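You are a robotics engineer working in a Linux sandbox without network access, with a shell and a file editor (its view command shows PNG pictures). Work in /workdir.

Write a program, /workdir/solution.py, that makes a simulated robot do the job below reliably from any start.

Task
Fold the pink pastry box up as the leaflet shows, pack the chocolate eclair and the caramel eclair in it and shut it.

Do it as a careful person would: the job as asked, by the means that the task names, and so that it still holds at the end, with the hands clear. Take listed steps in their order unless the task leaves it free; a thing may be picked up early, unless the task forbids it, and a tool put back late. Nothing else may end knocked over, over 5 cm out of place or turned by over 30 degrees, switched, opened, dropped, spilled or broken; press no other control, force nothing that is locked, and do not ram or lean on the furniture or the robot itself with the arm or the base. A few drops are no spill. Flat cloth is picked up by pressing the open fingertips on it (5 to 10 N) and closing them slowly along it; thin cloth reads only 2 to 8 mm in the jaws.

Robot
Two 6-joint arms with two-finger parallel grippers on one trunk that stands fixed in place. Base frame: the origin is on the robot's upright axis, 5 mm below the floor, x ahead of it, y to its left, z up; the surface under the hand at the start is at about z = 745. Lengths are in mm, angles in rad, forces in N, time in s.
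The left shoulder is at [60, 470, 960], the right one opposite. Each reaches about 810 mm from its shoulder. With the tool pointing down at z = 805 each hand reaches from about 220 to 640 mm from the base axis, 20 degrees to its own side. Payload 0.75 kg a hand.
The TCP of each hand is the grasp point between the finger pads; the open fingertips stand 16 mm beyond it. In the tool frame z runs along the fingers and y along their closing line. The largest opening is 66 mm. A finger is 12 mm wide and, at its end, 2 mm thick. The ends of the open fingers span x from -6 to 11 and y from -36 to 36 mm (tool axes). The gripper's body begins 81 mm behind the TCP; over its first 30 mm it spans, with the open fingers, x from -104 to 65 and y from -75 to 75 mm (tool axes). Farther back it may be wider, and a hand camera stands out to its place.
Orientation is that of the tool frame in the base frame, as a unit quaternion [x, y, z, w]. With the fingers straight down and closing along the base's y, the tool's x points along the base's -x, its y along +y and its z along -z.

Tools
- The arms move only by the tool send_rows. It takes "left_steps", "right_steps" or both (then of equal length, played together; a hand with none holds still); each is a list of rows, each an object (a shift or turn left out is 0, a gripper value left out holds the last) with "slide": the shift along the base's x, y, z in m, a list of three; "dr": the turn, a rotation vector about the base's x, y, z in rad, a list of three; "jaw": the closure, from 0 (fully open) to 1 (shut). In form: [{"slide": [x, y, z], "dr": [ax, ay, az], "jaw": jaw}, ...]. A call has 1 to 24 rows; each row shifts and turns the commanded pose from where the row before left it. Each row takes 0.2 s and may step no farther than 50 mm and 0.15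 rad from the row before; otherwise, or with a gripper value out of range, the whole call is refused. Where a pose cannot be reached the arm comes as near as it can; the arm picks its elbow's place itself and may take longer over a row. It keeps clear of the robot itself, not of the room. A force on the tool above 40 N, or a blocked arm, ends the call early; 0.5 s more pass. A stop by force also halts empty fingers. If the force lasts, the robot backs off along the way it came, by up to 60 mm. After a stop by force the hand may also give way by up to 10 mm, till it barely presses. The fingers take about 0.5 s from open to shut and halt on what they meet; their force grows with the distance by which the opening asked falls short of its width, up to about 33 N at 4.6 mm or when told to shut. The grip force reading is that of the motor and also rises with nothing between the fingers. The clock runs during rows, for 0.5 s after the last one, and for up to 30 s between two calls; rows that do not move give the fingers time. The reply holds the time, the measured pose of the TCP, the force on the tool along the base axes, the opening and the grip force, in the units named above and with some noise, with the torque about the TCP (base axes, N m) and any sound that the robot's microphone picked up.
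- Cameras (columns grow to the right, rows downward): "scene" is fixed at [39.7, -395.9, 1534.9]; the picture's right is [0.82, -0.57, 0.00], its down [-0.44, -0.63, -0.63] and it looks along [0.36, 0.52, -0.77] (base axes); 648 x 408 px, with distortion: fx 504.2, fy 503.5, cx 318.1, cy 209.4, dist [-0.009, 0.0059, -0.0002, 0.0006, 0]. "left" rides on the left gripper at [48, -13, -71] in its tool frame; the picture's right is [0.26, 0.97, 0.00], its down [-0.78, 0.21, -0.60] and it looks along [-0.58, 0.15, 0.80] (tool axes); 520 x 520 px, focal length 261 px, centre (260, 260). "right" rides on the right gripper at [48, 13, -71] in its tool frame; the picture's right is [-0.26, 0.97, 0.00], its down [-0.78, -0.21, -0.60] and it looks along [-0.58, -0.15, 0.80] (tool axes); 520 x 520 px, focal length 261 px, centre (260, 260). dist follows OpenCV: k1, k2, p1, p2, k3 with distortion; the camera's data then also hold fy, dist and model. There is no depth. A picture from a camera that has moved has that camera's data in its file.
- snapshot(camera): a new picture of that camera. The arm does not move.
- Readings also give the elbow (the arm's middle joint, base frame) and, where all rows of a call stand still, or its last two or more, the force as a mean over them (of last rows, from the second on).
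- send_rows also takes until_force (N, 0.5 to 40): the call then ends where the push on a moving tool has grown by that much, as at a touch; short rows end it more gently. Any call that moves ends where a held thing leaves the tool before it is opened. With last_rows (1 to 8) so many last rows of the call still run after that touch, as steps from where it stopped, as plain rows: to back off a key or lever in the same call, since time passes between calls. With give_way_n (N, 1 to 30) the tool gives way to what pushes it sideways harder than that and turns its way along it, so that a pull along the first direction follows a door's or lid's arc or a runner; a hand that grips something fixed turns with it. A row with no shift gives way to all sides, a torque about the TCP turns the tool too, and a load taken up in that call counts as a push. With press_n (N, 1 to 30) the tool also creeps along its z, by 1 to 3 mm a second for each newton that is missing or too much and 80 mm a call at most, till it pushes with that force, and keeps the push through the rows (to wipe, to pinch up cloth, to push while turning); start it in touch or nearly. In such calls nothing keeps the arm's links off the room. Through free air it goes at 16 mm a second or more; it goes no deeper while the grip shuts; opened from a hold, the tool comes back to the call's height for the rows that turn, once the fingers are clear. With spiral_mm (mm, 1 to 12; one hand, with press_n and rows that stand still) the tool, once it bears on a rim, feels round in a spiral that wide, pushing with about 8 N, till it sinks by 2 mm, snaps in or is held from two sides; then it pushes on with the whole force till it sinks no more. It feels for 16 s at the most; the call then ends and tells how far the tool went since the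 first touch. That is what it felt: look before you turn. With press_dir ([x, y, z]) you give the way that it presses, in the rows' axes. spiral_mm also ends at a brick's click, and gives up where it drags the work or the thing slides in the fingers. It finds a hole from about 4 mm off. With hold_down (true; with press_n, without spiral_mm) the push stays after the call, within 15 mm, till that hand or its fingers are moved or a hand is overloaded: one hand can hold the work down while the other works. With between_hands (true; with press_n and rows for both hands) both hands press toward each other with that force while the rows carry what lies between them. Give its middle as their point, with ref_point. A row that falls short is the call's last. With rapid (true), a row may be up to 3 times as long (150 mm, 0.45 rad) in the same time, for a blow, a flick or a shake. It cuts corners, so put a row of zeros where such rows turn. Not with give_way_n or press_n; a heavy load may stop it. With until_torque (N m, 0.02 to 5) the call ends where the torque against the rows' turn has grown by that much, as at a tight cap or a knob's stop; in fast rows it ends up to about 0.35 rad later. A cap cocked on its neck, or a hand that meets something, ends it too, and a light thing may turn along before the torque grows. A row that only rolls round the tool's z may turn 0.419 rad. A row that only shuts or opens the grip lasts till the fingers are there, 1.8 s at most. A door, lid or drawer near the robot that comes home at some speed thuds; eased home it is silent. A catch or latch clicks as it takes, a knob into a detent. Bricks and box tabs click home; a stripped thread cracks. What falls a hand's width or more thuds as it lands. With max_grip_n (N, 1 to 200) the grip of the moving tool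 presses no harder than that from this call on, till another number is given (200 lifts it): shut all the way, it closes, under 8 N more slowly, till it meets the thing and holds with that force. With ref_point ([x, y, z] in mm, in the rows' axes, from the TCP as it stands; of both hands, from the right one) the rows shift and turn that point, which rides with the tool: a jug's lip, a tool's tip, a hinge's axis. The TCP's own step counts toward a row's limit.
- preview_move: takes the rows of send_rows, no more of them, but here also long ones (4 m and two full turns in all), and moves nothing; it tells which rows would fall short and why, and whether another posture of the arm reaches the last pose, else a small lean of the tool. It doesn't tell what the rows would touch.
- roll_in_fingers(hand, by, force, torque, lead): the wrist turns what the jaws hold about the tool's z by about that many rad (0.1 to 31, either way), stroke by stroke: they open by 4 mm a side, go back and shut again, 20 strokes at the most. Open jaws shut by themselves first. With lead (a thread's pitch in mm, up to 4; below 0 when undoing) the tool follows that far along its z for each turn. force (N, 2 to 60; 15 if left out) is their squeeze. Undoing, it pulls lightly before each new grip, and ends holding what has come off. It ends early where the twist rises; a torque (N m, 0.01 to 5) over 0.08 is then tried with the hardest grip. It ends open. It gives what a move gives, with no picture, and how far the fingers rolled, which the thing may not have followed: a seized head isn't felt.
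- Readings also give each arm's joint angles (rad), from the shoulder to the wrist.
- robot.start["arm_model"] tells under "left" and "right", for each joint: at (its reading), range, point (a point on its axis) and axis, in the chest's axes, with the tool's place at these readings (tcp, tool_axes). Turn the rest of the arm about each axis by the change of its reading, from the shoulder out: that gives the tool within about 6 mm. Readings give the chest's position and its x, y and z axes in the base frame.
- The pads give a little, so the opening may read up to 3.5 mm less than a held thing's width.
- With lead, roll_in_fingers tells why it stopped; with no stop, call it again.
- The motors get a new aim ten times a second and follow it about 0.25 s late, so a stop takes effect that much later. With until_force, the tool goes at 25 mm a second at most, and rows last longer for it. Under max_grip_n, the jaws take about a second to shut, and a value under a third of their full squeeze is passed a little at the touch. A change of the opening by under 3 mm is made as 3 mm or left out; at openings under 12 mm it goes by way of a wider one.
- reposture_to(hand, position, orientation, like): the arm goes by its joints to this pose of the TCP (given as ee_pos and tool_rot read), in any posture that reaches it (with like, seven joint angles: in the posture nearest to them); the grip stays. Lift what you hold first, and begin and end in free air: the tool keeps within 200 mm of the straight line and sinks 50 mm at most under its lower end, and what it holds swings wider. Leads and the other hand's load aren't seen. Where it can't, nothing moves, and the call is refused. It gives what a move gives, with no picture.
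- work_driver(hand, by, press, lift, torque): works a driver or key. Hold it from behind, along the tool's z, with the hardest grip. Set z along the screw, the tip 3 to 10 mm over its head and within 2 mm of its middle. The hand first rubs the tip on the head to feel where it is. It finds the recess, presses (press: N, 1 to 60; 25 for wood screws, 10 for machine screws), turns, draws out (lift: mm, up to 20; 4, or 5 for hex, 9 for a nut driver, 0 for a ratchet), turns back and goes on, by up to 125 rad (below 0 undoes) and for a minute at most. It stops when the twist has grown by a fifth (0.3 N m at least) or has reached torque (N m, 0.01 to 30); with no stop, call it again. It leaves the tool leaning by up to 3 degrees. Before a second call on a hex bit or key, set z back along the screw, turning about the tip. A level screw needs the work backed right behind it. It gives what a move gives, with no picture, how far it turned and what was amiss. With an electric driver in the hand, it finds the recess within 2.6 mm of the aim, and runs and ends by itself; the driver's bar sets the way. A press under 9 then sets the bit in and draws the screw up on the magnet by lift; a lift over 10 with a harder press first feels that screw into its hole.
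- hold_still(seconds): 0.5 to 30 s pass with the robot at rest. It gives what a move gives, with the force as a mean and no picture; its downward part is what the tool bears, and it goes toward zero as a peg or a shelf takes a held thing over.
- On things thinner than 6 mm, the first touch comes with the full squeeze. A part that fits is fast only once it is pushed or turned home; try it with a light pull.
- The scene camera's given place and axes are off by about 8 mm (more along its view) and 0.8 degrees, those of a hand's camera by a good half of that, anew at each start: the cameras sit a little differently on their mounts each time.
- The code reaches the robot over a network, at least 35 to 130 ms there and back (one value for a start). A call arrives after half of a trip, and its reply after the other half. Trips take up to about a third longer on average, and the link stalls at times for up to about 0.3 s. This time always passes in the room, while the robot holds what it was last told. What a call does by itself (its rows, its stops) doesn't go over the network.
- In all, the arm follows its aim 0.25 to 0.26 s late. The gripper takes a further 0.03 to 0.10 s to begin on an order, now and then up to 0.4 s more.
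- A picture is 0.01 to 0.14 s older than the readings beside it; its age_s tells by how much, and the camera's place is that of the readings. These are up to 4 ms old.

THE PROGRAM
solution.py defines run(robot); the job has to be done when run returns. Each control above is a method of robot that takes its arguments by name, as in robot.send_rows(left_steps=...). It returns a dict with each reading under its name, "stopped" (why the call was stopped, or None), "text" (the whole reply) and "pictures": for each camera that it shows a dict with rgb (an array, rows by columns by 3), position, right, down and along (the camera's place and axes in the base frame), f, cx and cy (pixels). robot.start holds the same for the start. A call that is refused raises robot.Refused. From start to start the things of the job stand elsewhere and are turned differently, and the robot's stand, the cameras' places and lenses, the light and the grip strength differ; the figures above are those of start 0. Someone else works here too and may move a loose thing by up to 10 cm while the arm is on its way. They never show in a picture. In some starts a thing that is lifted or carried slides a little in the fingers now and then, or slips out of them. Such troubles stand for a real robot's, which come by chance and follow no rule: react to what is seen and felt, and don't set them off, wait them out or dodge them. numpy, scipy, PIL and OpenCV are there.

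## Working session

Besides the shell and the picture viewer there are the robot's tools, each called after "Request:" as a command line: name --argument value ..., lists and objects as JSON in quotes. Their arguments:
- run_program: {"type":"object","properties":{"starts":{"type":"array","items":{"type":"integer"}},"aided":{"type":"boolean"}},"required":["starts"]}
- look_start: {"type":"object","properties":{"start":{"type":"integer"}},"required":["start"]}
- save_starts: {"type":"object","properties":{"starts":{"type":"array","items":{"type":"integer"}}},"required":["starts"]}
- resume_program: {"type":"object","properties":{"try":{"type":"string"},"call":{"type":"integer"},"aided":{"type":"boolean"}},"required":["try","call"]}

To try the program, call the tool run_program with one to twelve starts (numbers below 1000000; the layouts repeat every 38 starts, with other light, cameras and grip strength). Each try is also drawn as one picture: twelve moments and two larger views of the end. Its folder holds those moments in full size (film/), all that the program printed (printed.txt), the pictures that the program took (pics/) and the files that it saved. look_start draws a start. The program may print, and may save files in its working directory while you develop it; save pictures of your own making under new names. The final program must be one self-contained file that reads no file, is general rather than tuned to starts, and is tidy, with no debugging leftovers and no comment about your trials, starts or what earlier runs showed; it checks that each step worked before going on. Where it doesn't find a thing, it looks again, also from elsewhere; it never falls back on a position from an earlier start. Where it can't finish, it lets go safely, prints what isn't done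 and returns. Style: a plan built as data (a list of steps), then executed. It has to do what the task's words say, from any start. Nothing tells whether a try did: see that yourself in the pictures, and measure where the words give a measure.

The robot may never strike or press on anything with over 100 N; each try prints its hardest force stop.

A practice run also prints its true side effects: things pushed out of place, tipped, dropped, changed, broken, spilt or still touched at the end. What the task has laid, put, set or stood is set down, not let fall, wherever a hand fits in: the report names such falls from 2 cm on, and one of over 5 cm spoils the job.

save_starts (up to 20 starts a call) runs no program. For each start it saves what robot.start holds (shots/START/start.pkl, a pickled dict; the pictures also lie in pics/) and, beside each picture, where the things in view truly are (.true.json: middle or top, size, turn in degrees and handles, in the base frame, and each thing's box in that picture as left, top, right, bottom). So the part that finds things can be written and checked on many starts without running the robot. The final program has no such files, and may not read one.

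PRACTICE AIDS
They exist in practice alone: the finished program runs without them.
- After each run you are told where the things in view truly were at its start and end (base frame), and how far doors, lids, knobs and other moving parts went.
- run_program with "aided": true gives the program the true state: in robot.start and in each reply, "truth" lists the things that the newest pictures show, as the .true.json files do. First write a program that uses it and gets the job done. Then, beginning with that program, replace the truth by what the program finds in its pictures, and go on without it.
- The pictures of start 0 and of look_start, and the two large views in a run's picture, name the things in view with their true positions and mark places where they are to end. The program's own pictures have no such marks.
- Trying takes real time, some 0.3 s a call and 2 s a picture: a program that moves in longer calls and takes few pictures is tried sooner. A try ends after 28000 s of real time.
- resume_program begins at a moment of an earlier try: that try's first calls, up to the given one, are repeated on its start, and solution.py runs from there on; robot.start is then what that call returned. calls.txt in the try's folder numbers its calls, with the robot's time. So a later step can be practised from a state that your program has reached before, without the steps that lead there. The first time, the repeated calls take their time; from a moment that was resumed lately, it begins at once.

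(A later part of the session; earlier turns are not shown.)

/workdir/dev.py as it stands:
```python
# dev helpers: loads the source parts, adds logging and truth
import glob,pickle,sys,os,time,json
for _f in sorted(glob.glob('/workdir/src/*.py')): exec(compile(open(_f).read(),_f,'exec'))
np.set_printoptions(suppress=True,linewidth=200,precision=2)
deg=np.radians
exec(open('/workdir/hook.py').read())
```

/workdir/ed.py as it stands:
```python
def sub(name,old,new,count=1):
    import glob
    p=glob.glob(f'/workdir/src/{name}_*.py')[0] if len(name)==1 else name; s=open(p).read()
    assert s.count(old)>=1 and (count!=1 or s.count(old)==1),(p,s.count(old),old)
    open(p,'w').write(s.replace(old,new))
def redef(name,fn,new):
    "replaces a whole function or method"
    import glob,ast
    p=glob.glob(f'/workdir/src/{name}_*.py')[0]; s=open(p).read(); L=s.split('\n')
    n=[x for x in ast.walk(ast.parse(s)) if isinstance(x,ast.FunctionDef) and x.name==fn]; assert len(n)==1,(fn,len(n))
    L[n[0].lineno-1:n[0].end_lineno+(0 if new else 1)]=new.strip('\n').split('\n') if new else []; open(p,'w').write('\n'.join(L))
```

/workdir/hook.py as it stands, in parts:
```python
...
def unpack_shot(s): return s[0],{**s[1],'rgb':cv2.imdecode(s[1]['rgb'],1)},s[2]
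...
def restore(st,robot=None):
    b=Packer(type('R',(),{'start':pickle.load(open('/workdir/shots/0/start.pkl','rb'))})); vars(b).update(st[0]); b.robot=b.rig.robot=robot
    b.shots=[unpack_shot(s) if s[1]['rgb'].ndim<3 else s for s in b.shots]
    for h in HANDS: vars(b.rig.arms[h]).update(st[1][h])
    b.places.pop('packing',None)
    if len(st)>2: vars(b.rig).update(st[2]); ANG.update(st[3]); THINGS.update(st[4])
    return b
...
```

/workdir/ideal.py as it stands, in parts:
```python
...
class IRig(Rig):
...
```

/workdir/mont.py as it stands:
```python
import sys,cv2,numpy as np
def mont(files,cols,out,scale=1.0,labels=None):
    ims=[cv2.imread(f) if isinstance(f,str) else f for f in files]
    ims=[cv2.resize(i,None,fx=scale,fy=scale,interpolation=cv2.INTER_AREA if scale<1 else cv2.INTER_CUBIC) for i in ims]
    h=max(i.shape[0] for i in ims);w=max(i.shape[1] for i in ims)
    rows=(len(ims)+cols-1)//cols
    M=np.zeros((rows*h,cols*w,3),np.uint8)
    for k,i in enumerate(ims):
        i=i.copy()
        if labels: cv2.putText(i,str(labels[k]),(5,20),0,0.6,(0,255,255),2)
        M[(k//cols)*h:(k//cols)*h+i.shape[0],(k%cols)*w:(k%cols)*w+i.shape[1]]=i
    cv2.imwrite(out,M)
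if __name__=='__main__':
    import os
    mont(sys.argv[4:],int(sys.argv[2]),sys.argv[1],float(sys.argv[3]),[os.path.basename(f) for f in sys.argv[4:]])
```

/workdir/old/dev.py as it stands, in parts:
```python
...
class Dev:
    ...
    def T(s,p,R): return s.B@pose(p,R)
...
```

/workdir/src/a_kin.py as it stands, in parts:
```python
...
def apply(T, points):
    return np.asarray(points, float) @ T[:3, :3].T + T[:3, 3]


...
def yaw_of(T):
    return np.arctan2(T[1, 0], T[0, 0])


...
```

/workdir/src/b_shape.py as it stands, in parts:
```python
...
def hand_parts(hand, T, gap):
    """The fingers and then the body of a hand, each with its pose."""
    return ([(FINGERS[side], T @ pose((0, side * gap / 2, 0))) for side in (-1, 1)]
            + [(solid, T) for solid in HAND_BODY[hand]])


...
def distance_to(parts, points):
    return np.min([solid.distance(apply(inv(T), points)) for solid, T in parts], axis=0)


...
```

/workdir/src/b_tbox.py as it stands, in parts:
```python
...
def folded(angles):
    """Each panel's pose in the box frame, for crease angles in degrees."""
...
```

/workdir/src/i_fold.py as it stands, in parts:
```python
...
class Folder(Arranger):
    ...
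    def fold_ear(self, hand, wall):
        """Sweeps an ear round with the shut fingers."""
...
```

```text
truly, at the end (base frame, mm): pink pastry box middle [229.0, 111.0, 743.0], turned -92.0 degrees; chocolate eclair middle [379.0, 20.0, 752.0], turned 96.0 degrees; pink pastry box inside top [233.0, 111.0, 744.0], turned -92.0 degrees; caramel eclair middle [480.0, -213.0, 758.0], turned -37.0 degrees; pink pastry box front wall middle [178.0, 113.0, 770.0], turned to 90.6 degrees (shut 90.0, open 0.0); pink pastry box left wall top middle [232.0, 191.0, 797.0], turned to 94.8 degrees (shut 90.0, open 0.0); pink pastry box lid middle [293.0, 109.0, 846.0], turned to -16.4 degrees (shut 90.0, open 0.0); pink pastry box left front ear middle [203.0, 192.0, 768.0], turned to 89.4 degrees (shut 90.0, open 0.0); pink pastry box right wall top middle [227.0, 31.0, 798.0], turned to 91.8 degrees (shut 90.0, open 0.0); pink pastry box left inner wall middle [232.0, 188.0, 770.0], turned to 84.4 degrees (shut 90.0, open 0.0); pink pastry box left outer wall middle [232.0, 195.0, 770.0], turned to 89.5 degrees (shut 90.0, open 0.0); pink pastry box right front ear middle [198.0, 32.0, 768.0], turned to 89.4 degrees (shut 90.0, open 0.0); pink pastry box back wall middle [280.0, 110.0, 770.0], turned to 91.2 degrees (shut 90.0, open 0.0); pink pastry box tuck flap middle [301.0, 109.0, 917.0], turned to 27.0 degrees (shut 90.0, open 0.0); pink pastry box right inner wall middle [227.0, 35.0, 771.0], turned to 87.5 degrees (shut 90.0, open 0.0); pink pastry box left lid wing middle [295.0, 201.0, 847.0], turned to 3.4 degrees (shut 90.0, open 0.0)
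truly, parts that move: pink pastry box front wall turns from 90 (shut) to 0 (open) degrees: 0 at the start, 0 to 90.7 on the way, 90.6 at the end; pink pastry box left front ear turns from 90 (shut) to 0 (open) degrees: -0 at the start, -0 to 156.1 on the way, 89.4 at the end; pink pastry box left outer wall turns from 90 (shut) to 0 (open) degrees: -0 at the start, -0 to 90.6 on the way, 89.5 at the end; pink pastry box left wall top turns from 90 (shut) to 0 (open) degrees: -0 at the start, -0 to 95.3 on the way, 94.8 at the end; pink pastry box back wall turns from 90 (shut) to 0 (open) degrees: -0 at the start, -0 to 150 on the way, 91.2 at the end; pink pastry box left back ear turns from 90 (shut) to 0 (open) degrees: 0 at the start, -34.3 to 143.3 on the way, 89.4 at the end; pink pastry box right front ear turns from 90 (shut) to 0 (open) degrees: -0 at the start, -3.9 to 157.2 on the way, 89.4 at the end; pink pastry box left inner wall turns from 90 (shut) to 0 (open) degrees: -0 at the start, -0 to 108.6 on the way, 84.4 at the end

start 20: the program ran to its end; ended at 515 s after 286 calls; force stops 0; side effects: eclair tray was pushed out of place; pastry box front is still touched; pastry box right front ear is still touched; picture: runs/060_start20/film.png
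truly, at the start (base frame, mm): pink pastry box middle [319.0, -28.0, 738.0], turned -115.0 degrees; chocolate eclair middle [262.0, -361.0, 753.0], turned -172.0 degrees; pink pastry box inside top [323.0, -30.0, 739.0], turned -115.0 degrees; caramel eclair middle [248.0, -286.0, 753.0], turned -168.0 degrees; pink pastry box front wall middle [248.0, 5.0, 738.0], turned to 0.0 degrees (shut 90.0, open 0.0); pink pastry box right outer wall middle [272.0, -129.0, 738.0], turned to -0.0 degrees (shut 90.0, open 0.0); pink pastry box right front ear middle [205.0, -88.0, 738.0], turned to -0.0 degrees (shut 90.0, open 0.0); pink pastry box back wall middle [391.0, -62.0, 738.0], turned to -0.0 degrees (shut 90.0, open 0.0); pink pastry box right wall top middle [259.0, -157.0, 738.0], turned to -0.0 degrees (shut 90.0, open 0.0); pink pastry box right back ear middle [346.0, -154.0, 738.0], turned to 0.0 degrees (shut 90.0, open 0.0); pink pastry box left outer wall middle [366.0, 72.0, 738.0], turned to -0.0 degrees (shut 90.0, open 0.0); pink pastry box left front ear middle [292.0, 97.0, 738.0], turned to -0.0 degrees (shut 90.0, open 0.0); pink pastry box right inner wall middle [246.0, -184.0, 738.0], turned to -0.0 degrees (shut 90.0, open 0.0); pink pastry box left back ear middle [433.0, 31.0, 738.0], turned to 0.0 degrees (shut 90.0, open 0.0); pink pastry box left wall top middle [379.0, 100.0, 738.0], turned to -0.0 degrees (shut 90.0, open 0.0); pink pastry box lid middle [461.0, -95.0, 738.0], turned to -0.0 degrees (shut 90.0, open 0.0)
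truly, at the end (base frame, mm): pink pastry box middle [407.0, 58.0, 738.0], turned -78.0 degrees; chocolate eclair middle [318.0, -361.0, 753.0], turned -172.0 degrees; pink pastry box inside top [411.0, 59.0, 739.0], turned -78.0 degrees; caramel eclair middle [304.0, -286.0, 753.0], turned -168.0 degrees; pink pastry box front wall middle [340.0, 44.0, 759.0], turned to 52.4 degrees (shut 90.0, open 0.0); pink pastry box right front ear middle [375.0, -35.0, 772.0], turned to 76.3 degrees (shut 90.0, open 0.0); pink pastry box right outer wall middle [429.0, -51.0, 738.0], turned to 0.2 degrees (shut 90.0, open 0.0); pink pastry box right back ear middle [459.0, -18.0, 768.0], turned to 77.0 degrees (shut 90.0, open 0.0); pink pastry box left front ear middle [342.0, 128.0, 772.0], turned to 86.6 degrees (shut 90.0, open 0.0); pink pastry box right wall top middle [436.0, -81.0, 738.0], turned to -0.0 degrees (shut 90.0, open 0.0); pink pastry box back wall middle [463.0, 70.0, 765.0], turned to 77.7 degrees (shut 90.0, open 0.0); pink pastry box right inner wall middle [442.0, -110.0, 738.0], turned to 0.0 degrees (shut 90.0, open 0.0); pink pastry box left outer wall middle [385.0, 167.0, 738.0], turned to 0.1 degrees (shut 90.0, open 0.0); pink pastry box lid middle [516.0, 81.0, 803.0], turned to -64.3 degrees (shut 90.0, open 0.0); pink pastry box left back ear middle [447.0, 170.0, 762.0], turned to -12.7 degrees (shut 90.0, open 0.0); pink pastry box left wall top middle [378.0, 197.0, 738.0], turned to 0.3 degrees (shut 90.0, open 0.0)
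truly, parts that move: pink pastry box front wall turns from 90 (shut) to 0 (open) degrees: 0 at the start, 0 to 92.7 on the way, 52.4 at the end; pink pastry box right outer wall turns from 90 (shut) to 0 (open) degrees: -0 at the start, -0 to 0.8 on the way, 0.2 at the end; pink pastry box right front ear turns from 90 (shut) to 0 (open) degrees: -0 at the start, -7.3 to 155.9 on the way, 76.3 at the end; pink pastry box back wall turns from 90 (shut) to 0 (open) degrees: -0 at the start, -0 to 148.8 on the way, 77.7 at the end; pink pastry box right wall top turns from 90 (shut) to 0 (open) degrees: -0 at the start, -0 to -0 on the way, -0 at the end; pink pastry box right back ear turns from 90 (shut) to 0 (open) degrees: 0 at the start, -29.4 to 136.1 on the way, 77 at the end; pink pastry box left outer wall turns from 90 (shut) to 0 (open) degrees: -0 at the start, -0 to 3 on the way, 0.1 at the end; pink pastry box left front ear turns from 90 (shut) to 0 (open) degrees: -0 at the start, -0 to 152.6 on the way, 86.6 at the end

start 28: the program ran to its end; ended at 355 s after 207 calls; force stops 0; side effects: eclair tray was pushed out of place; pastry box is still touched; picture: runs/060_start28/film.png
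truly, at the start (base frame, mm): pink pastry box middle [372.0, 339.0, 738.0], turned -54.0 degrees; chocolate eclair middle [461.0, -22.0, 753.0], turned -6.0 degrees; pink pastry box inside top [375.0, 342.0, 740.0], turned -54.0 degrees; caramel eclair middle [456.0, -98.0, 753.0], turned -2.0 degrees; pink pastry box left back ear middle [374.0, 468.0, 738.0], turned to 0.0 degrees (shut 90.0, open 0.0); pink pastry box back wall middle [436.0, 386.0, 738.0], turned to -0.0 degrees (shut 90.0, open 0.0); pink pastry box left outer wall middle [306.0, 429.0, 738.0], turned to -0.0 degrees (shut 90.0, open 0.0); pink pastry box left wall top middle [288.0, 454.0, 738.0], turned to -0.0 degrees (shut 90.0, open 0.0); pink pastry box left lid wing middle [444.0, 506.0, 738.0], turned to 0.0 degrees (shut 90.0, open 0.0); pink pastry box left inner wall middle [270.0, 478.0, 738.0], turned to -0.0 degrees (shut 90.0, open 0.0); pink pastry box left front ear middle [249.0, 376.0, 738.0], turned to -0.0 degrees (shut 90.0, open 0.0); small cake middle [608.0, -705.0, 772.0], turned -76.0 degrees; pink pastry box front wall middle [308.0, 293.0, 738.0], turned to 0.0 degrees (shut 90.0, open 0.0); pink pastry box lid middle [498.0, 432.0, 738.0], turned to -0.0 degrees (shut 90.0, open 0.0); pink pastry box right back ear middle [495.0, 302.0, 738.0], turned to 0.0 degrees (shut 90.0, open 0.0); pink pastry box right outer wall middle [437.0, 250.0, 738.0], turned to -0.0 degrees (shut 90.0, open 0.0)
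truly, at the end (base frame, mm): pink pastry box middle [335.0, 91.0, 738.0], turned -81.0 degrees; chocolate eclair middle [443.0, -167.0, 753.0], turned -5.0 degrees; pink pastry box inside top [339.0, 92.0, 740.0], turned -81.0 degrees; caramel eclair middle [438.0, -242.0, 753.0], turned -2.0 degrees; pink pastry box right outer wall middle [353.0, -18.0, 738.0], turned to 0.0 degrees (shut 90.0, open 0.0); pink pastry box right front ear middle [275.0, -22.0, 738.0], turned to 0.0 degrees (shut 90.0, open 0.0); pink pastry box right wall top middle [358.0, -49.0, 738.0], turned to -0.0 degrees (shut 90.0, open 0.0); pink pastry box front wall middle [257.0, 78.0, 738.0], turned to 0.0 degrees (shut 90.0, open 0.0); pink pastry box right inner wall middle [363.0, -79.0, 738.0], turned to 0.0 degrees (shut 90.0, open 0.0); pink pastry box right back ear middle [428.0, 3.0, 738.0], turned to 0.1 degrees (shut 90.0, open 0.0); pink pastry box back wall middle [413.0, 104.0, 738.0], turned to 0.0 degrees (shut 90.0, open 0.0); leaflet middle [745.0, 359.0, 869.0], turned -81.0 degrees; pink pastry box left front ear middle [242.0, 179.0, 738.0], turned to 0.0 degrees (shut 90.0, open 0.0); pink pastry box left outer wall middle [317.0, 201.0, 738.0], turned to 0.0 degrees (shut 90.0, open 0.0); pink pastry box right lid wing middle [505.0, 26.0, 738.0], turned to 0.1 degrees (shut 90.0, open 0.0); pink pastry box left back ear middle [395.0, 205.0, 738.0], turned to 0.0 degrees (shut 90.0, open 0.0)
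truly, parts that move: pink pastry box left back ear turns from 90 (shut) to 0 (open) degrees: 0 at the start, 0 to 0 on the way, 0 at the end; pink pastry box back wall turns from 90 (shut) to 0 (open) degrees: -0 at the start, -0 to -0 on the way, 0 at the end; pink pastry box left outer wall turns from 90 (shut) to 0 (open) degrees: -0 at the start, -0 to -0 on the way, 0 at the end; pink pastry box left wall top turns from 90 (shut) to 0 (open) degrees: -0 at the start, -0.1 to -0 on the way, -0.1 at the end; pink pastry box left lid wing turns from 90 (shut) to 0 (open) degrees: 0 at the start, 0 to 48.1 on the way, 20.8 at the end; pink pastry box left inner wall turns from 90 (shut) to 0 (open) degrees: -0 at the start, -0 to 0.1 on the way, 0.1 at the end; pink pastry box left front ear turns from 90 (shut) to 0 (open) degrees: -0 at the start, -0 to -0 on the way, 0 at the end; pink pastry box front wall turns from 90 (shut) to 0 (open) degrees: 0 at the start, 0 to 0 on the way, 0 at the end

start 30: the program ran to its end; ended at 764 s after 458 calls; force stops 0; side effects: eclair tray was pushed out of place; picture: runs/060_start30/film.png
truly, at the start (base frame, mm): pink pastry box middle [323.0, 277.0, 740.0], turned -81.0 degrees; chocolate eclair middle [328.0, -91.0, 755.0], turned 84.0 degrees; pink pastry box inside top [327.0, 277.0, 741.0], turned -81.0 degrees; caramel eclair middle [404.0, -96.0, 755.0], turned 88.0 degrees; pink pastry box left back ear middle [384.0, 389.0, 740.0], turned to 0.0 degrees (shut 90.0, open 0.0); white eclair tray middle [366.0, -93.0, 742.0], turned -4.0 degrees; pink pastry box left lid wing middle [464.0, 391.0, 740.0], turned to 0.0 degrees (shut 90.0, open 0.0); pink pastry box back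 wall middle [401.0, 288.0, 740.0], turned to -0.0 degrees (shut 90.0, open 0.0); pink pastry box left outer wall middle [306.0, 386.0, 740.0], turned to -0.0 degrees (shut 90.0, open 0.0); pink pastry box lid middle [477.0, 300.0, 740.0], turned to -0.0 degrees (shut 90.0, open 0.0); pink pastry box left wall top middle [302.0, 417.0, 740.0], turned to -0.0 degrees (shut 90.0, open 0.0); pink pastry box right inner wall middle [348.0, 107.0, 740.0], turned to -0.0 degrees (shut 90.0, open 0.0); pink pastry box left inner wall middle [297.0, 446.0, 740.0], turned to -0.0 degrees (shut 90.0, open 0.0); pink pastry box right wall top middle [344.0, 136.0, 740.0], turned to -0.0 degrees (shut 90.0, open 0.0); pink pastry box tuck flap middle [550.0, 311.0, 740.0], turned to -0.0 degrees (shut 90.0, open 0.0); pink pastry box right front ear middle [261.0, 164.0, 740.0], turned to -0.0 degrees (shut 90.0, open 0.0)
truly, at the end (base frame, mm): pink pastry box middle [356.0, 1.0, 740.0], turned -90.0 degrees; chocolate eclair middle [386.0, -1.0, 754.0], turned 92.0 degrees; pink pastry box inside top [360.0, 1.0, 741.0], turned -90.0 degrees; caramel eclair middle [345.0, -3.0, 754.0], turned 89.0 degrees; pink pastry box front wall middle [304.0, 1.0, 767.0], turned to 89.5 degrees (shut 90.0, open 0.0); pink pastry box lid middle [425.0, 1.0, 842.0], turned to -19.1 degrees (shut 90.0, open 0.0); pink pastry box left wall top middle [356.0, 81.0, 795.0], turned to 87.0 degrees (shut 90.0, open 0.0); pink pastry box right wall top middle [356.0, -80.0, 795.0], turned to 85.9 degrees (shut 90.0, open 0.0); pink pastry box back wall middle [408.0, 1.0, 767.0], turned to 89.3 degrees (shut 90.0, open 0.0); pink pastry box left inner wall middle [356.0, 77.0, 768.0], turned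 to 92.2 degrees (shut 90.0, open 0.0); pink pastry box right inner wall middle [356.0, -76.0, 769.0], turned to 93.3 degrees (shut 90.0, open 0.0); pink pastry box left front ear middle [326.0, 81.0, 766.0], turned to 89.4 degrees (shut 90.0, open 0.0); pink pastry box left outer wall middle [356.0, 84.0, 768.0], turned to 89.5 degrees (shut 90.0, open 0.0); pink pastry box right outer wall middle [356.0, -83.0, 768.0], turned to 89.5 degrees (shut 90.0, open 0.0); pink pastry box left back ear middle [385.0, 81.0, 766.0], turned to 89.4 degrees (shut 90.0, open 0.0); pink pastry box left lid wing middle [424.0, 92.0, 843.0], turned to 2.8 degrees (shut 90.0, open 0.0)
truly, parts that move: pink pastry box left back ear turns from 90 (shut) to 0 (open) degrees: 0 at the start, -23.7 to 144.4 on the way, 89.4 at the end; pink pastry box left lid wing turns from 90 (shut) to 0 (open) degrees: 0 at the start, -11.9 to 42.8 on the way, 2.8 at the end; pink pastry box back wall turns from 90 (shut) to 0 (open) degrees: -0 at the start, -0 to 146.5 on the way, 89.3 at the end; pink pastry box left outer wall turns from 90 (shut) to 0 (open) degrees: -0 at the start, -0 to 90.5 on the way, 89.5 at the end; pink pastry box lid turns from 90 (shut) to 0 (open) degrees: -0 at the start, -45.1 to 6.3 on the way, -19.1 at the end; pink pastry box left wall top turns from 90 (shut) to 0 (open) degrees: -0 at the start, -0.1 to 89 on the way, 87 at the end; pink pastry box right inner wall turns from 90 (shut) to 0 (open) degrees: -0 at the start, -0 to 109.6 on the way, 93.3 at the end; pink pastry box left inner wall turns from 90 (shut) to 0 (open) degrees: -0 at the start, -0 to 110.3 on the way, 92.2 at the end

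start 32: the program ran to its end; ended at 123 s after 77 calls; force stops 0; side effects: none; picture: runs/060_start32/film.png
truly, at the start (base frame, mm): pink pastry box middle [348.0, 245.0, 734.0], turned -118.0 degrees; chocolate eclair middle [305.0, -206.0, 750.0], turned -140.0 degrees; pink pastry box inside top [351.0, 243.0, 736.0], turned -118.0 degrees; caramel eclair middle [254.0, -150.0, 750.0], turned -136.0 degrees; pink pastry box back wall middle [418.0, 208.0, 734.0], turned to -0.0 degrees (shut 90.0, open 0.0); white eclair tray middle [279.0, -178.0, 737.0], turned 132.0 degrees; pink pastry box front wall middle [278.0, 282.0, 734.0], turned to 0.0 degrees (shut 90.0, open 0.0); pink pastry box right outer wall middle [296.0, 147.0, 734.0], turned to -0.0 degrees (shut 90.0, open 0.0); pink pastry box right back ear middle [368.0, 118.0, 734.0], turned to 0.0 degrees (shut 90.0, open 0.0); pink pastry box left outer wall middle [400.0, 343.0, 734.0], turned to -0.0 degrees (shut 90.0, open 0.0); pink pastry box left back ear middle [464.0, 299.0, 734.0], turned to 0.0 degrees (shut 90.0, open 0.0); pink pastry box right front ear middle [231.0, 191.0, 734.0], turned to -0.0 degrees (shut 90.0, open 0.0); pink pastry box right wall top middle [281.0, 120.0, 734.0], turned to -0.0 degrees (shut 90.0, open 0.0); pink pastry box lid middle [486.0, 172.0, 734.0], turned to -0.0 degrees (shut 90.0, open 0.0); pink pastry box left front ear middle [327.0, 372.0, 734.0], turned to -0.0 degrees (shut 90.0, open 0.0); pink pastry box right inner wall middle [267.0, 93.0, 734.0], turned to -0.0 degrees (shut 90.0, open 0.0)
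truly, at the end (base frame, mm): pink pastry box middle [348.0, 245.0, 734.0], turned -118.0 degrees; chocolate eclair middle [305.0, -206.0, 750.0], turned -140.0 degrees; pink pastry box inside top [351.0, 243.0, 736.0], turned -118.0 degrees; caramel eclair middle [254.0, -150.0, 750.0], turned -136.0 degrees; white eclair tray middle [279.0, -178.0, 737.0], turned 132.0 degrees; pink pastry box front wall middle [278.0, 282.0, 734.0], turned to 0.0 degrees (shut 90.0, open 0.0); pink pastry box left front ear middle [327.0, 372.0, 734.0], turned to -0.0 degrees (shut 90.0, open 0.0); pink pastry box left outer wall middle [400.0, 343.0, 734.0], turned to -0.0 degrees (shut 90.0, open 0.0); pink pastry box left wall top middle [414.0, 370.0, 734.0], turned to -0.0 degrees (shut 90.0, open 0.0); pink pastry box back wall middle [418.0, 208.0, 734.0], turned to -0.0 degrees (shut 90.0, open 0.0); pink pastry box left inner wall middle [428.0, 397.0, 734.0], turned to -0.0 degrees (shut 90.0, open 0.0); pink pastry box right front ear middle [231.0, 191.0, 734.0], turned to -0.0 degrees (shut 90.0, open 0.0); pink pastry box left back ear middle [464.0, 299.0, 734.0], turned to 0.0 degrees (shut 90.0, open 0.0); pink pastry box right outer wall middle [296.0, 147.0, 734.0], turned to -0.0 degrees (shut 90.0, open 0.0); pink pastry box right wall top middle [281.0, 120.0, 734.0], turned to -0.0 degrees (shut 90.0, open 0.0); pink pastry box right back ear middle [368.0, 118.0, 734.0], turned to 0.0 degrees (shut 90.0, open 0.0)
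truly, parts that move: pink pastry box back wall turns from 90 (shut) to 0 (open) degrees: -0 at the start, -0 to -0 on the way, -0 at the end; pink pastry box front wall turns from 90 (shut) to 0 (open) degrees: 0 at the start, 0 to 0 on the way, 0 at the end; pink pastry box right outer wall turns from 90 (shut) to 0 (open) degrees: -0 at the start, -0 to -0 on the way, -0 at the end; pink pastry box right back ear turns from 90 (shut) to 0 (open) degrees: 0 at the start, 0 to 0 on the way, 0 at the end; pink pastry box left outer wall turns from 90 (shut) to 0 (open) degrees: -0 at the start, -0 to -0 on the way, -0 at the end; pink pastry box left back ear turns from 90 (shut) to 0 (open) degrees: 0 at the start, 0 to 0 on the way, 0 at the end; pink pastry box right front ear turns from 90 (shut) to 0 (open) degrees: -0 at the start, -0 to -0 on the way, -0 at the end; pink pastry box right wall top turns from 90 (shut) to 0 (open) degrees: -0 at the start, -0 to -0 on the way, -0 at the end

start 33: the program ran to its end; ended at 190 s after 106 calls; force stops 0; side effects: eclair tray was pushed out of place; picture: runs/060_start33/film.png
truly, at the start (base frame, mm): pink pastry box middle [293.0, 175.0, 735.0], turned -102.0 degrees; chocolate eclair middle [482.0, -175.0, 750.0], turned -141.0 degrees; pink pastry box inside top [297.0, 174.0, 736.0], turned -102.0 degrees; caramel eclair middle [432.0, -118.0, 750.0], turned -137.0 degrees; pink pastry box left lid wing middle [466.0, 232.0, 735.0], turned to 0.0 degrees (shut 90.0, open 0.0); pink pastry box left back ear middle [390.0, 259.0, 735.0], turned to 0.0 degrees (shut 90.0, open 0.0); leaflet middle [647.0, 289.0, 866.0], turned -76.0 degrees; pink pastry box left outer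 wall middle [316.0, 283.0, 735.0], turned to -0.0 degrees (shut 90.0, open 0.0); pink pastry box left wall top middle [323.0, 314.0, 735.0], turned to -0.0 degrees (shut 90.0, open 0.0); pink pastry box lid middle [446.0, 142.0, 735.0], turned to -0.0 degrees (shut 90.0, open 0.0); pink pastry box back wall middle [370.0, 158.0, 735.0], turned to -0.0 degrees (shut 90.0, open 0.0); pink pastry box left inner wall middle [329.0, 343.0, 735.0], turned to -0.0 degrees (shut 90.0, open 0.0); pink pastry box tuck flap middle [518.0, 127.0, 735.0], turned to -0.0 degrees (shut 90.0, open 0.0); white eclair tray middle [457.0, -146.0, 737.0], turned 131.0 degrees; pink pastry box right inner wall middle [257.0, 7.0, 735.0], turned to -0.0 degrees (shut 90.0, open 0.0); pink pastry box left front ear middle [238.0, 291.0, 735.0], turned to -0.0 degrees (shut 90.0, open 0.0)
truly, at the end (base frame, mm): pink pastry box middle [312.0, 20.0, 735.0], turned -85.0 degrees; chocolate eclair middle [554.0, -257.0, 750.0], turned -141.0 degrees; pink pastry box inside top [316.0, 21.0, 736.0], turned -85.0 degrees; caramel eclair middle [503.0, -200.0, 750.0], turned -137.0 degrees; pink pastry box left inner wall middle [298.0, 192.0, 735.0], turned to 0.1 degrees (shut 90.0, open 0.0); pink pastry box left wall top middle [300.0, 162.0, 735.0], turned to -0.1 degrees (shut 90.0, open 0.0); pink pastry box left outer wall middle [303.0, 131.0, 735.0], turned to 0.0 degrees (shut 90.0, open 0.0); pink pastry box left back ear middle [381.0, 129.0, 735.0], turned to 0.0 degrees (shut 90.0, open 0.0); pink pastry box left front ear middle [226.0, 116.0, 735.0], turned to 0.0 degrees (shut 90.0, open 0.0); pink pastry box left lid wing middle [461.0, 125.0, 735.0], turned to 0.0 degrees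 (shut 90.0, open 0.0); pink pastry box back wall middle [391.0, 27.0, 735.0], turned to -0.0 degrees (shut 90.0, open 0.0); pink pastry box front wall middle [234.0, 14.0, 735.0], turned to 0.0 degrees (shut 90.0, open 0.0); pink pastry box lid middle [468.0, 33.0, 735.0], turned to 0.0 degrees (shut 90.0, open 0.0); pink pastry box right inner wall middle [327.0, -151.0, 735.0], turned to 0.1 degrees (shut 90.0, open 0.0); pink pastry box right wall top middle [324.0, -121.0, 735.0], turned to -0.1 degrees (shut 90.0, open 0.0); pink pastry box right outer wall middle [322.0, -90.0, 735.0], turned to 0.0 degrees (shut 90.0, open 0.0)
truly, parts that move: pink pastry box left lid wing turns from 90 (shut) to 0 (open) degrees: 0 at the start, 0 to 0 on the way, 0 at the end; pink pastry box left back ear turns from 90 (shut) to 0 (open) degrees: 0 at the start, 0 to 0 on the way, 0 at the end; pink pastry box left outer wall turns from 90 (shut) to 0 (open) degrees: -0 at the start, -0 to -0 on the way, 0 at the end; pink pastry box left wall top turns from 90 (shut) to 0 (open) degrees: -0 at the start, -0.2 to -0 on the way, -0.1 at the end; pink pastry box lid turns from 90 (shut) to 0 (open) degrees: -0 at the start, -0 to -0 on the way, 0 at the end; pink pastry box back wall turns from 90 (shut) to 0 (open) degrees: -0 at the start, -0 to -0 on the way, -0 at the end; pink pastry box left inner wall turns from 90 (shut) to 0 (open) degrees: -0 at the start, -0 to 0.3 on the way, 0.1 at the end; pink pastry box tuck flap turns from 90 (shut) to 0 (open) degrees: -0 at the start, -0 to -0 on the way, -0 at the end

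start 37: the program ran to its end; ended at 128 s after 78 calls; force stops 0; side effects: none; picture: runs/060_start37/film.png
truly, at the start (base frame, mm): pink pastry box middle [422.0, 174.0, 739.0], turned -86.0 degrees; chocolate eclair middle [550.0, -98.0, 754.0], turned 154.0 degrees; pink pastry box inside top [426.0, 175.0, 741.0], turned -86.0 degrees; caramel eclair middle [580.0, -29.0, 754.0], turned 158.0 degrees; cake pillar middle [605.0, -752.0, 803.0], turned -88.0 degrees; small cake middle [439.0, -863.0, 773.0], turned -88.0 degrees; cake pillar middle [607.0, -802.0, 803.0], turned -88.0 degrees; cake pillar middle [608.0, -852.0, 803.0], turned -88.0 degrees; pillar block middle [607.0, -827.0, 758.0], turned -88.0 degrees; pink pastry box front wall middle [344.0, 168.0, 739.0], turned to 0.0 degrees (shut 90.0, open 0.0); pink pastry box left front ear middle [337.0, 271.0, 739.0], turned to -0.0 degrees (shut 90.0, open 0.0); pink pastry box right front ear middle [353.0, 67.0, 739.0], turned to -0.0 degrees (shut 90.0, open 0.0); pink pastry box left outer wall middle [414.0, 285.0, 739.0], turned to -0.0 degrees (shut 90.0, open 0.0); pink pastry box right outer wall middle [431.0, 64.0, 739.0], turned to -0.0 degrees (shut 90.0, open 0.0); pink pastry box left wall top middle [412.0, 316.0, 739.0], turned to -0.0 degrees (shut 90.0, open 0.0); pink pastry box right wall top middle [433.0, 33.0, 739.0], turned to -0.0 degrees (shut 90.0, open 0.0)
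truly, at the end (base frame, mm): pink pastry box middle [422.0, 174.0, 739.0], turned -86.0 degrees; chocolate eclair middle [550.0, -98.0, 754.0], turned 154.0 degrees; pink pastry box inside top [426.0, 175.0, 741.0], turned -86.0 degrees; caramel eclair middle [580.0, -29.0, 754.0], turned 158.0 degrees; pink pastry box right inner wall middle [435.0, 3.0, 739.0], turned to -0.0 degrees (shut 90.0, open 0.0); pink pastry box right wall top middle [433.0, 33.0, 739.0], turned to -0.0 degrees (shut 90.0, open 0.0); white eclair tray middle [565.0, -63.0, 742.0], turned 66.0 degrees; pink pastry box right outer wall middle [431.0, 64.0, 739.0], turned to -0.0 degrees (shut 90.0, open 0.0); pink pastry box right back ear middle [507.0, 78.0, 739.0], turned to 0.0 degrees (shut 90.0, open 0.0); pink pastry box right front ear middle [353.0, 67.0, 739.0], turned to -0.0 degrees (shut 90.0, open 0.0); pink pastry box right lid wing middle [586.0, 95.0, 739.0], turned to 0.0 degrees (shut 90.0, open 0.0); pink pastry box back wall middle [501.0, 180.0, 739.0], turned to -0.0 degrees (shut 90.0, open 0.0); pink pastry box front wall middle [344.0, 168.0, 739.0], turned to 0.0 degrees (shut 90.0, open 0.0); pink pastry box lid middle [578.0, 186.0, 739.0], turned to -0.0 degrees (shut 90.0, open 0.0); pink pastry box left front ear middle [337.0, 271.0, 739.0], turned to -0.0 degrees (shut 90.0, open 0.0); pink pastry box left outer wall middle [414.0, 285.0, 739.0], turned to -0.0 degrees (shut 90.0, open 0.0)
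truly, parts that move: pink pastry box front wall turns from 90 (shut) to 0 (open) degrees: 0 at the start, 0 to 0 on the way, 0 at the end; pink pastry box left front ear turns from 90 (shut) to 0 (open) degrees: -0 at the start, -0 to -0 on the way, -0 at the end; pink pastry box right front ear turns from 90 (shut) to 0 (open) degrees: -0 at the start, -0 to -0 on the way, -0 at the end; pink pastry box left outer wall turns from 90 (shut) to 0 (open) degrees: -0 at the start, -0 to -0 on the way, -0 at the end; pink pastry box right outer wall turns from 90 (shut) to 0 (open) degrees: -0 at the start, -0 to -0 on the way, -0 at the end; pink pastry box left wall top turns from 90 (shut) to 0 (open) degrees: -0 at the start, -0 to -0 on the way, -0 at the end; pink pastry box right wall top turns from 90 (shut) to 0 (open) degrees: -0 at the start, -0 to -0 on the way, -0 at the end; pink pastry box left inner wall turns from 90 (shut) to 0 (open) degrees: -0 at the start, -0 to -0 on the way, -0 at the end
```

```bash
cd /workdir; cat > sumr.sh <<'E'
#!/bin/sh
# usage: sumr.sh RUN : failures, stops and ends of each start
for d in /workdir/runs/$1_*; do echo "# ${d##*/}: $(awk '/^==/{s=$2" c"$(NF-4)} /FAIL|BAD|stopped|recovery|DONE|thud|crack/{sub(/Failure/,""); if(/DONE/) print $1,$2; else print "["s"] "$0}' $d/out.txt | sed "s/'//g" | cut -c1-${2:-230})"; done
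E
chmod +x sumr.sh; ./sumr.sh 060
```

```text
# 060_start0: [16 c399] FAIL (the caramel eclair does not lie in the box) [pack:64]
[16 c399] recovery [None, None]
[16 c399] FAIL (the caramel eclair cannot be made out) [pack:45, hover:29]
# 060_start1: [6 c135] FAIL (the left hand finds no clear way to [491 205 779]) [raise_back:76, grip_wing:57, reach:57, travel:57, travel:216]
[6 c135] recovery [None, None]
[12 c284] FAIL (the back crease stands at 82 degrees) [straighten_back:181, require:10]
[12 c284] recovery [None, None]
[12 c284] FAIL (the right hand cannot reach [360 60 774]) [straighten_back:169, steady:140, hold_front:102, go:68, together:60, trace:128]
# 060_start15: [5 c87] FAIL (a move fell short) [survey:101, stand_by:94, travel:57, travel:212, swing:144, play:91, rows_done:105]
[5 c87] recovery [None, None]
[5 c87] FAIL (a move fell short) [survey:100, peer:69, travel:57, travel:212, swing:144, play:91, rows_done:105]
# 060_start19: [15 c366] FAIL (the chocolate eclair does not lie in the box) [pack:64]
[15 c366] recovery [None, None]
[15 c366] FAIL (a move fell short) [pack:41, hold_front:98, reach:57, travel:57, travel:212, swing:144, play:91, rows_done:105]
# 060_start2: [2 c40] FAIL (the tray is not to be seen) [map_table:208, look_at_tray:191]
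[2 c40] recovery [None, None]
[2 c40] FAIL (the tray is not to be seen) [map_table:208, look_at_tray:191]
# 060_start20: [11 c250] #253 fold_ear:158 stopped : stopped in row 14 (left hand): the arm was blocked; the commanded pose is now the measured one
[11 c250] #253 fold_ear:158 stopped in row 14 (left hand) : the arm was blocked; the commanded pose is now the measured one
[11 c250] FAIL (stopped in row 14 (left hand): the arm was blocked; the commanded pose is now the measured one) [fold_ear:158, go:68, together:60, trace:133, play:91, rows_done:103]
[11 c250] look#266 recover:45 look:167 1s BAD err[13 -5]-7 F=89/54 B=69/78 lid=-24/-64 lw=2/-11 rfe=90/75
[11 c250] look#270 recover:45 look:173 1s BAD err[13 -5]-7 F=89/54 B=69/78 lid=-24/-64 lw=2/-11 rfe=90/75
[11 c250] look#275 recover:45 look:173 1s BAD err[13 -5]-7 F=89/54 B=69/78 lid=-24/-64 lw=2/-11 rfe=90/75
[11 c250] recovery [None, None]
[11 c250] FAIL (the right hand cannot reach [359 22 767]) [fold_ear:154, steady:140, hold_front:102, go:68, together:60, trace:128]
# 060_start28: [6 c153] FAIL (a move fell short) [raise_back:76, grip_wing:57, reach:57, travel:57, travel:212, swing:144, play:91, rows_done:105]
[6 c153] recovery [(a move fell short), None]
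[6 c153] FAIL (a move fell short) [raise_back:76, grip_wing:57, reach:57, travel:57, travel:212, swing:144, play:91, rows_done:105]
# 060_start3: [3 c58] FAIL (the tray is not to be seen) [make_room:99, move_tray:93, look_at_tray:191]
[3 c58] recovery [None, None]
[11 c273] #276 fold_ear:158 stopped : stopped in row 15 (left hand): the arm was blocked; the commanded pose is now the measured one
[11 c273] #276 fold_ear:158 stopped in row 15 (left hand) : the arm was blocked; the commanded pose is now the measured one
[11 c273] FAIL (stopped in row 15 (left hand): the arm was blocked; the commanded pose is now the measured one) [fold_ear:158, go:68, together:60, trace:133, play:91, rows_done:103]
[11 c273] look#289 recover:45 look:167 1s BAD err[21 10]-10 F=89/54 B=70/78 lid=-23/-63 lw=2/-16 rfe=86/67
[11 c273] look#293 recover:45 look:173 1s BAD err[21 10]-10 F=89/54 B=70/78 lid=-23/-63 lw=2/-16 rfe=86/67
[11 c273] look#298 recover:45 look:173 1s BAD err[21 10]-10 F=89/54 B=70/78 lid=-23/-63 lw=2/-16 rfe=86/67
[11 c273] recovery [None, None]
[11 c273] FAIL (the right hand cannot reach [348 119 779]) [fold_ear:154, steady:140, hold_front:102, go:68, together:60, trace:128]
# 060_start30: [16 c397] FAIL (the caramel eclair does not lie in the box) [pack:64]
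[16 c397] recovery [None, None]
[16 c397] FAIL (the caramel eclair cannot be made out) [pack:45, hover:29]
# 060_start32: [2 c40] FAIL (the tray is not to be seen) [map_table:208, look_at_tray:191]
[2 c40] recovery [Refused(-0.0015151515151514694 is not a number from 0 to 1), None]
[2 c40] FAIL (the tray is not to be seen) [map_table:208, look_at_tray:191]
# 060_start33: [4 c68] FAIL (a move fell short) [slide_blank:175, trace:133, play:91, rows_done:105]
[4 c68] recovery [None, None]
[4 c68] FAIL (a move fell short) [slide_blank:174, travel:57, travel:212, swing:144, play:91, rows_done:105]
# 060_start37: [3 c54] FAIL (the right hand has no hold of the tray (opening 0.0)) [make_room:99, move_tray:92, slide_tray:81, check_grip:83]
[3 c54] recovery [None, None]
[3 c54] FAIL (the right hand has no hold of the tray (opening 0.0)) [make_room:99, move_tray:92, slide_tray:81, check_grip:83]
```

```bash
cd /workdir
for s in 15 19 28 33; do grep -h "out of reach" runs/060_start$s/out.txt | cut -c1-330 | head -2; done; for s in 20; do grep -A4 "== 11" runs/060_start$s/log.txt | cut -c1-250; done; grep -A32 "== 15" runs/060_start19/log.txt | cut -c1-190 | sed 's/ F\[[^]]*\]//g; s/travel:57 travel:212//' | grep -v '|$'
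```

```text
#117 survey:101 stand_by:94 travel:57 travel:212 right hand out of reach, approached as far as the arm can : row 9 (row 9: the arm can't take that pose from this posture; short by 5.0 mm and 0.035 rad)
#145 survey:100 peer:69 travel:57 travel:212 right hand out of reach, approached as far as the arm can : row 7 (row 7: the arm is stretched; short by 23.0 mm and 0.07 rad)
#403 pack:41 hold_front:98 reach:57 travel:57 travel:212 left hand out of reach, approached as far as the arm can : row 18 (row 18: the arm would meet the robot's body; short by 16.0 mm and 0.14 rad)
#190 raise_back:76 grip_wing:57 reach:57 travel:57 travel:212 left hand out of reach, approached as far as the arm can : row 11 (row 11: the arm can't take that pose from this posture; short by 3.0 mm and 0.035 rad)
#195 recover:45 withdraw:168 stand_by:94 travel:57 travel:212 left hand out of reach, approached as far as the arm can : row 1 (row 1: the arm can't take that pose from this posture; short by 8.0 mm and 0.052 rad)
#91 slide_blank:175 right hand out of reach, approached as far as the arm can : row 8 (row 8: the arm can't take that pose from this posture; short by 10.0 mm and 0.0 rad)
#103 slide_blank:174 travel:57 travel:212 left hand out of reach, approached as far as the arm can : row 9 (row 9: the arm can't take that pose from this posture; short by 12.0 mm and 0.017 rad)
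== 11 fold in the left back ear call 250 t455 at [404 44]-86
#251 t463 fold_ear:157 reach:57 travel:57 travel:212 | l[-112 132 108] e[-0.8 3.3 3.4] F[-2 -3 4] g0.0 B=71 lid=-26 lw=-1
#252 t465 fold_ear:157 reach:57 travel:57 travel:212 | l[-121 117 37] e[-9.6 13.4 3.7] F[-4 2 4] g0.0 r[23 -57 33] e[-1.8 -4 1.1] F[7 -6 15] g2.3 box[398 51 -81 2] d[-7 -5] F=91 rfe=77 B=93 lid=-98 lw=-25
#253 t468 fold_ear:158 | l[-139 86 35] e[-85.8 42.2 -4.7] F[0 6 -4] g0.0 r[18 -69 33] e[-7.1 -16.4 1.2] F[-0 -3 1] g2.5 box[384 59 -76 6] d[-16 -19] lid=-110
#253 fold_ear:158 stopped : stopped in row 14 (left hand): the arm was blocked; the commanded pose is now the measured one
== 15 pack the chocolate eclair call 366 t645 at [402 95]-89
#367 t650 pack:40 stand_by:94  | r[304 -87 247] e[-0 -1.2 -3.7] g66.0
#368 t650 pack:42 carry:155 | l[-14 -53 34] e[1.8 0.4 2.4] g2.0
#369 t653 pack:42 carry:157 | l[-16 -50 35] e[-0.4 4.2 2.6] g2.0 box[362 7 -89 0] d[-7 2]
#370 t655 pack:43 let_go:141 | l[-15 -53 34] e[1.4 0.9 2] g24.4 box[359 8 -89 0] d[-8 -1]
#371 t657 pack:43 let_go:142 | l[-14 -53 75] e[1.7 0.3 -1.6] g24.4
#372 t661 pack:44 look:172 stand_by:94  | l[-290 -40 251] e[0.3 0.1 0.4] g65.7
#373 t664 pack:44 look:173 peer:69  | r[16 -42 173] e[0.1 -1.7 -3.4] g66.0
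look#376 pack:44 look:173 0s sh0.82 n313 moved[-4 -0]0 err[4 1]-1 li=93/84 ri=94/88
#377 t669 pack:45 hover:22  | r[156 144 78] e[1.1 -3 -0.4] g66.0
#379 t671 pack:47 | r[157 147 11] e[1.9 -1.6 -2] g56.4
#380 t674 pack:48 | r[158 147 9] e[2.5 -2 -3.6] g30.7
#382 t676 pack:51 carry_eclair:32 | r[157 147 43] e[1.8 -1.5 -5.5] g30.7
#383 t682 pack:56 carry_eclair:32 | r[26 -20 79] e[2 0.2 -1.5] g30.7 box[227 104 -90 0] d[-100 -132] B=91 lid=-15
#384 t683 pack:56 carry_eclair:32 | r[1 1 79] e[0.5 -0.7 -3.8] g30.7 box[227 111 -90 0] d[-107 -132] lid=-6
#385 t685 pack:57 carry_eclair:32 | r[-2 37 66] e[-1.7 17.4 30.7] g30.7 lid=-31 rw=-10 flap=34
#386 t687 pack:58 carry_eclair:32 | r[0 55 48] e[0.3 29.1 31.5] g28.7 lid=-48 rw=-16 flap=55
#387 t688 pack:59 | r[2 57 48] e[1.7 31.1 31.1] g31.4
#389 t692 pack:61 | r[1 -16 95] e[1.2 -1.1 0.2] g34.3 lid=-17 rw=-1 flap=27
#390 t693 pack:62 | r[2 -15 95] e[1.6 -0.2 0.2] g65.7 lid=-7
FAIL Failure('the chocolate eclair does not lie in the box') ['pack:64']
#393 t696 recover:45 withdraw:164 | l[-297 -43 317] e[1 0.5 -1.3] g65.7
#395 t699 recover:45 withdraw:164 | r[1 -16 161] e[1 -0.9 -4] g66.0 box[229 111 -92 0] d[-107 -130] lid=-16
#397 t701 recover:45 withdraw:168 stand_by:94  | l[-285 -38 249] e[1.3 0.7 -1.5] g65.7
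#399 t704 recover:45 withdraw:168 stand_by:94  | r[216 -43 246] e[1.9 -2 -4.4] g66.0
look#402 recover:45 look:167 1s sh0.73 n225 moved[-105 -129]-2 err[2 1]0 flap=0/27 lt=102/95 li=93/84 ri=94/88
recovery [None, None]
```

```bash
cd /workdir && cat > dry.py <<'E'
import os; os.environ['OPENBLAS_NUM_THREADS']='1'
from ideal import *
def load(run,step,ideal=True):
    b=restore(pickle.load(open(f'/workdir/runs/{run}/step_{step:02d}.pkl','rb')))
    if ideal: b.__class__=Ideal; g=b.rig; g.__class__=IRig; g.quick=False; g.low=vec(99,99,99); g.jump=0; g.warn={}
    return b
def shot(run,n):
    s,st,w=pickle.load(open(f'/workdir/runs/{run}/shot_{n:04d}.pkl','rb')); return restore(st),unpack_shot(s),w
def shots(run): return sorted(int(f[-8:-4]) for f in glob.glob(f'/workdir/runs/{run}/shot_*.pkl'))
def boxclear(h,T,gap,angles,skip=()):
    P=hand_parts(h,T,gap); out={(n,i):distance_to([p],apply(F,PANELS[n].points)).min()-1.5 for n,F in folded(angles).items() if n not in skip for i,p in enumerate(P)}
    n=min(out,key=out.get); return round(float(out[n]),1),SH[n[0]],n[1]
pl=lambda T:fmt(f'{T[:2,3].round()}{np.degrees(yaw_of(T)):.0f}')
E
python3 - <<'E'
from dry import *
for run in('060_start20','060_start3','060_start0'):
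    b=load(run,11); print(run,pl(b.place),{SH[k]:round(v) for k,v in b.angles.items() if abs(v)>3})
    sw=Rig.swing
    def swing(g,h,P,gap):
        a=g.aim[h]
        for q in P:
            pr(q,[boxclear(h,inv(b.place)@g.arms[h].tip(x),gap,b.angles) for x in np.linspace(a,q,12)][-6:]); a=q
        raise Failure
    IRig.swing=swing
    try: b.fold_ear(LEFT,'back')
    except Failure: pass
E
python3 mont.py v/a.png 3 0.6 $(ls runs/060_start20/film/* | tail -3)
```

```text
060_start20 [404 44]-86 {'F': 89, 'B': 69, 'lid': -24, 'lfe': 87, 'lbe': -13, 'rfe': 90, 'rbe': 78}
[0.54 0.36 1.9 -0.52 0.11 -0.09] [(46.5, 'lw', 0), (37.1, 'lw', 0), (31.6, 'lw', 0), (26.8, 'lw', 0), (23.0, 'lw', 0), (25.2, 'lw', 1)]
[0.4 0.53 1.89 -1.53 -0.48 -0.79] [(13.2, 'lw', 1), (5.6, 'lw', 0), (-2.5, 'lw', 0), (-3.0, 'lw', 0), (-3.3, 'lw', 0), (-3.1, 'lw', 0)]
[0.4 0.66 1.88 -1.34 -0.49 -1.01] [(2.0, 'lw', 1), (4.0, 'lw', 1), (6.0, 'lw', 1), (8.0, 'lw', 1), (10.1, 'lw', 1), (10.7, 'lbe', 0)]
060_start3 [403 134]-91 {'F': 89, 'B': 70, 'lid': -23, 'lfe': 84, 'lbe': -11, 'rfe': 86, 'rbe': 78}
[0.38 0.25 2.04 -1.07 -0.05 0.22] [(50.4, 'lw', 0), (41.9, 'lw', 0), (35.6, 'lw', 1), (36.0, 'lw', 1), (47.5, 'lw', 1), (52.3, 'lw', 1)]
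[0.21 0.48 1.94 -1.86 -0.7 -0.8] [(16.8, 'lw', 1), (8.8, 'lw', 0), (-0.7, 'lw', 0), (-3.6, 'lw', 1), (-3.3, 'lw', 1), (-3.2, 'lw', 1)]
[0.21 0.61 1.93 -1.72 -0.68 -0.98] [(4.1, 'lw', 1), (6.1, 'lw', 1), (8.0, 'lw', 1), (10.0, 'lw', 1), (12.1, 'lw', 1), (12.9, 'lbe', 0)]
060_start0 [400 130]-90 {'F': 89, 'B': 67, 'lid': -32, 'lfe': 81, 'lbe': -8, 'rfe': 91, 'rbe': 78}
[0.4 0.26 2.03 -1 -0.07 0.24] [(60.7, 'lw', 0), (53.1, 'lw', 0), (47.0, 'lw', 0), (40.4, 'lw', 0), (33.7, 'lw', 1), (37.2, 'lw', 1)]
[0.2 0.48 1.95 -1.77 -0.71 -0.81] [(14.1, 'lw', 1), (8.9, 'lw', 1), (4.1, 'lw', 0), (2.2, 'lw', 0), (0.0, 'lw', 0), (-0.5, 'lw', 0)]
[0.21 0.62 1.94 -1.63 -0.7 -1] [(5.7, 'lw', 1), (7.7, 'lw', 1), (9.6, 'lw', 1), (11.6, 'lw', 1), (13.7, 'lw', 1), (13.1, 'lbe', 0)]
```

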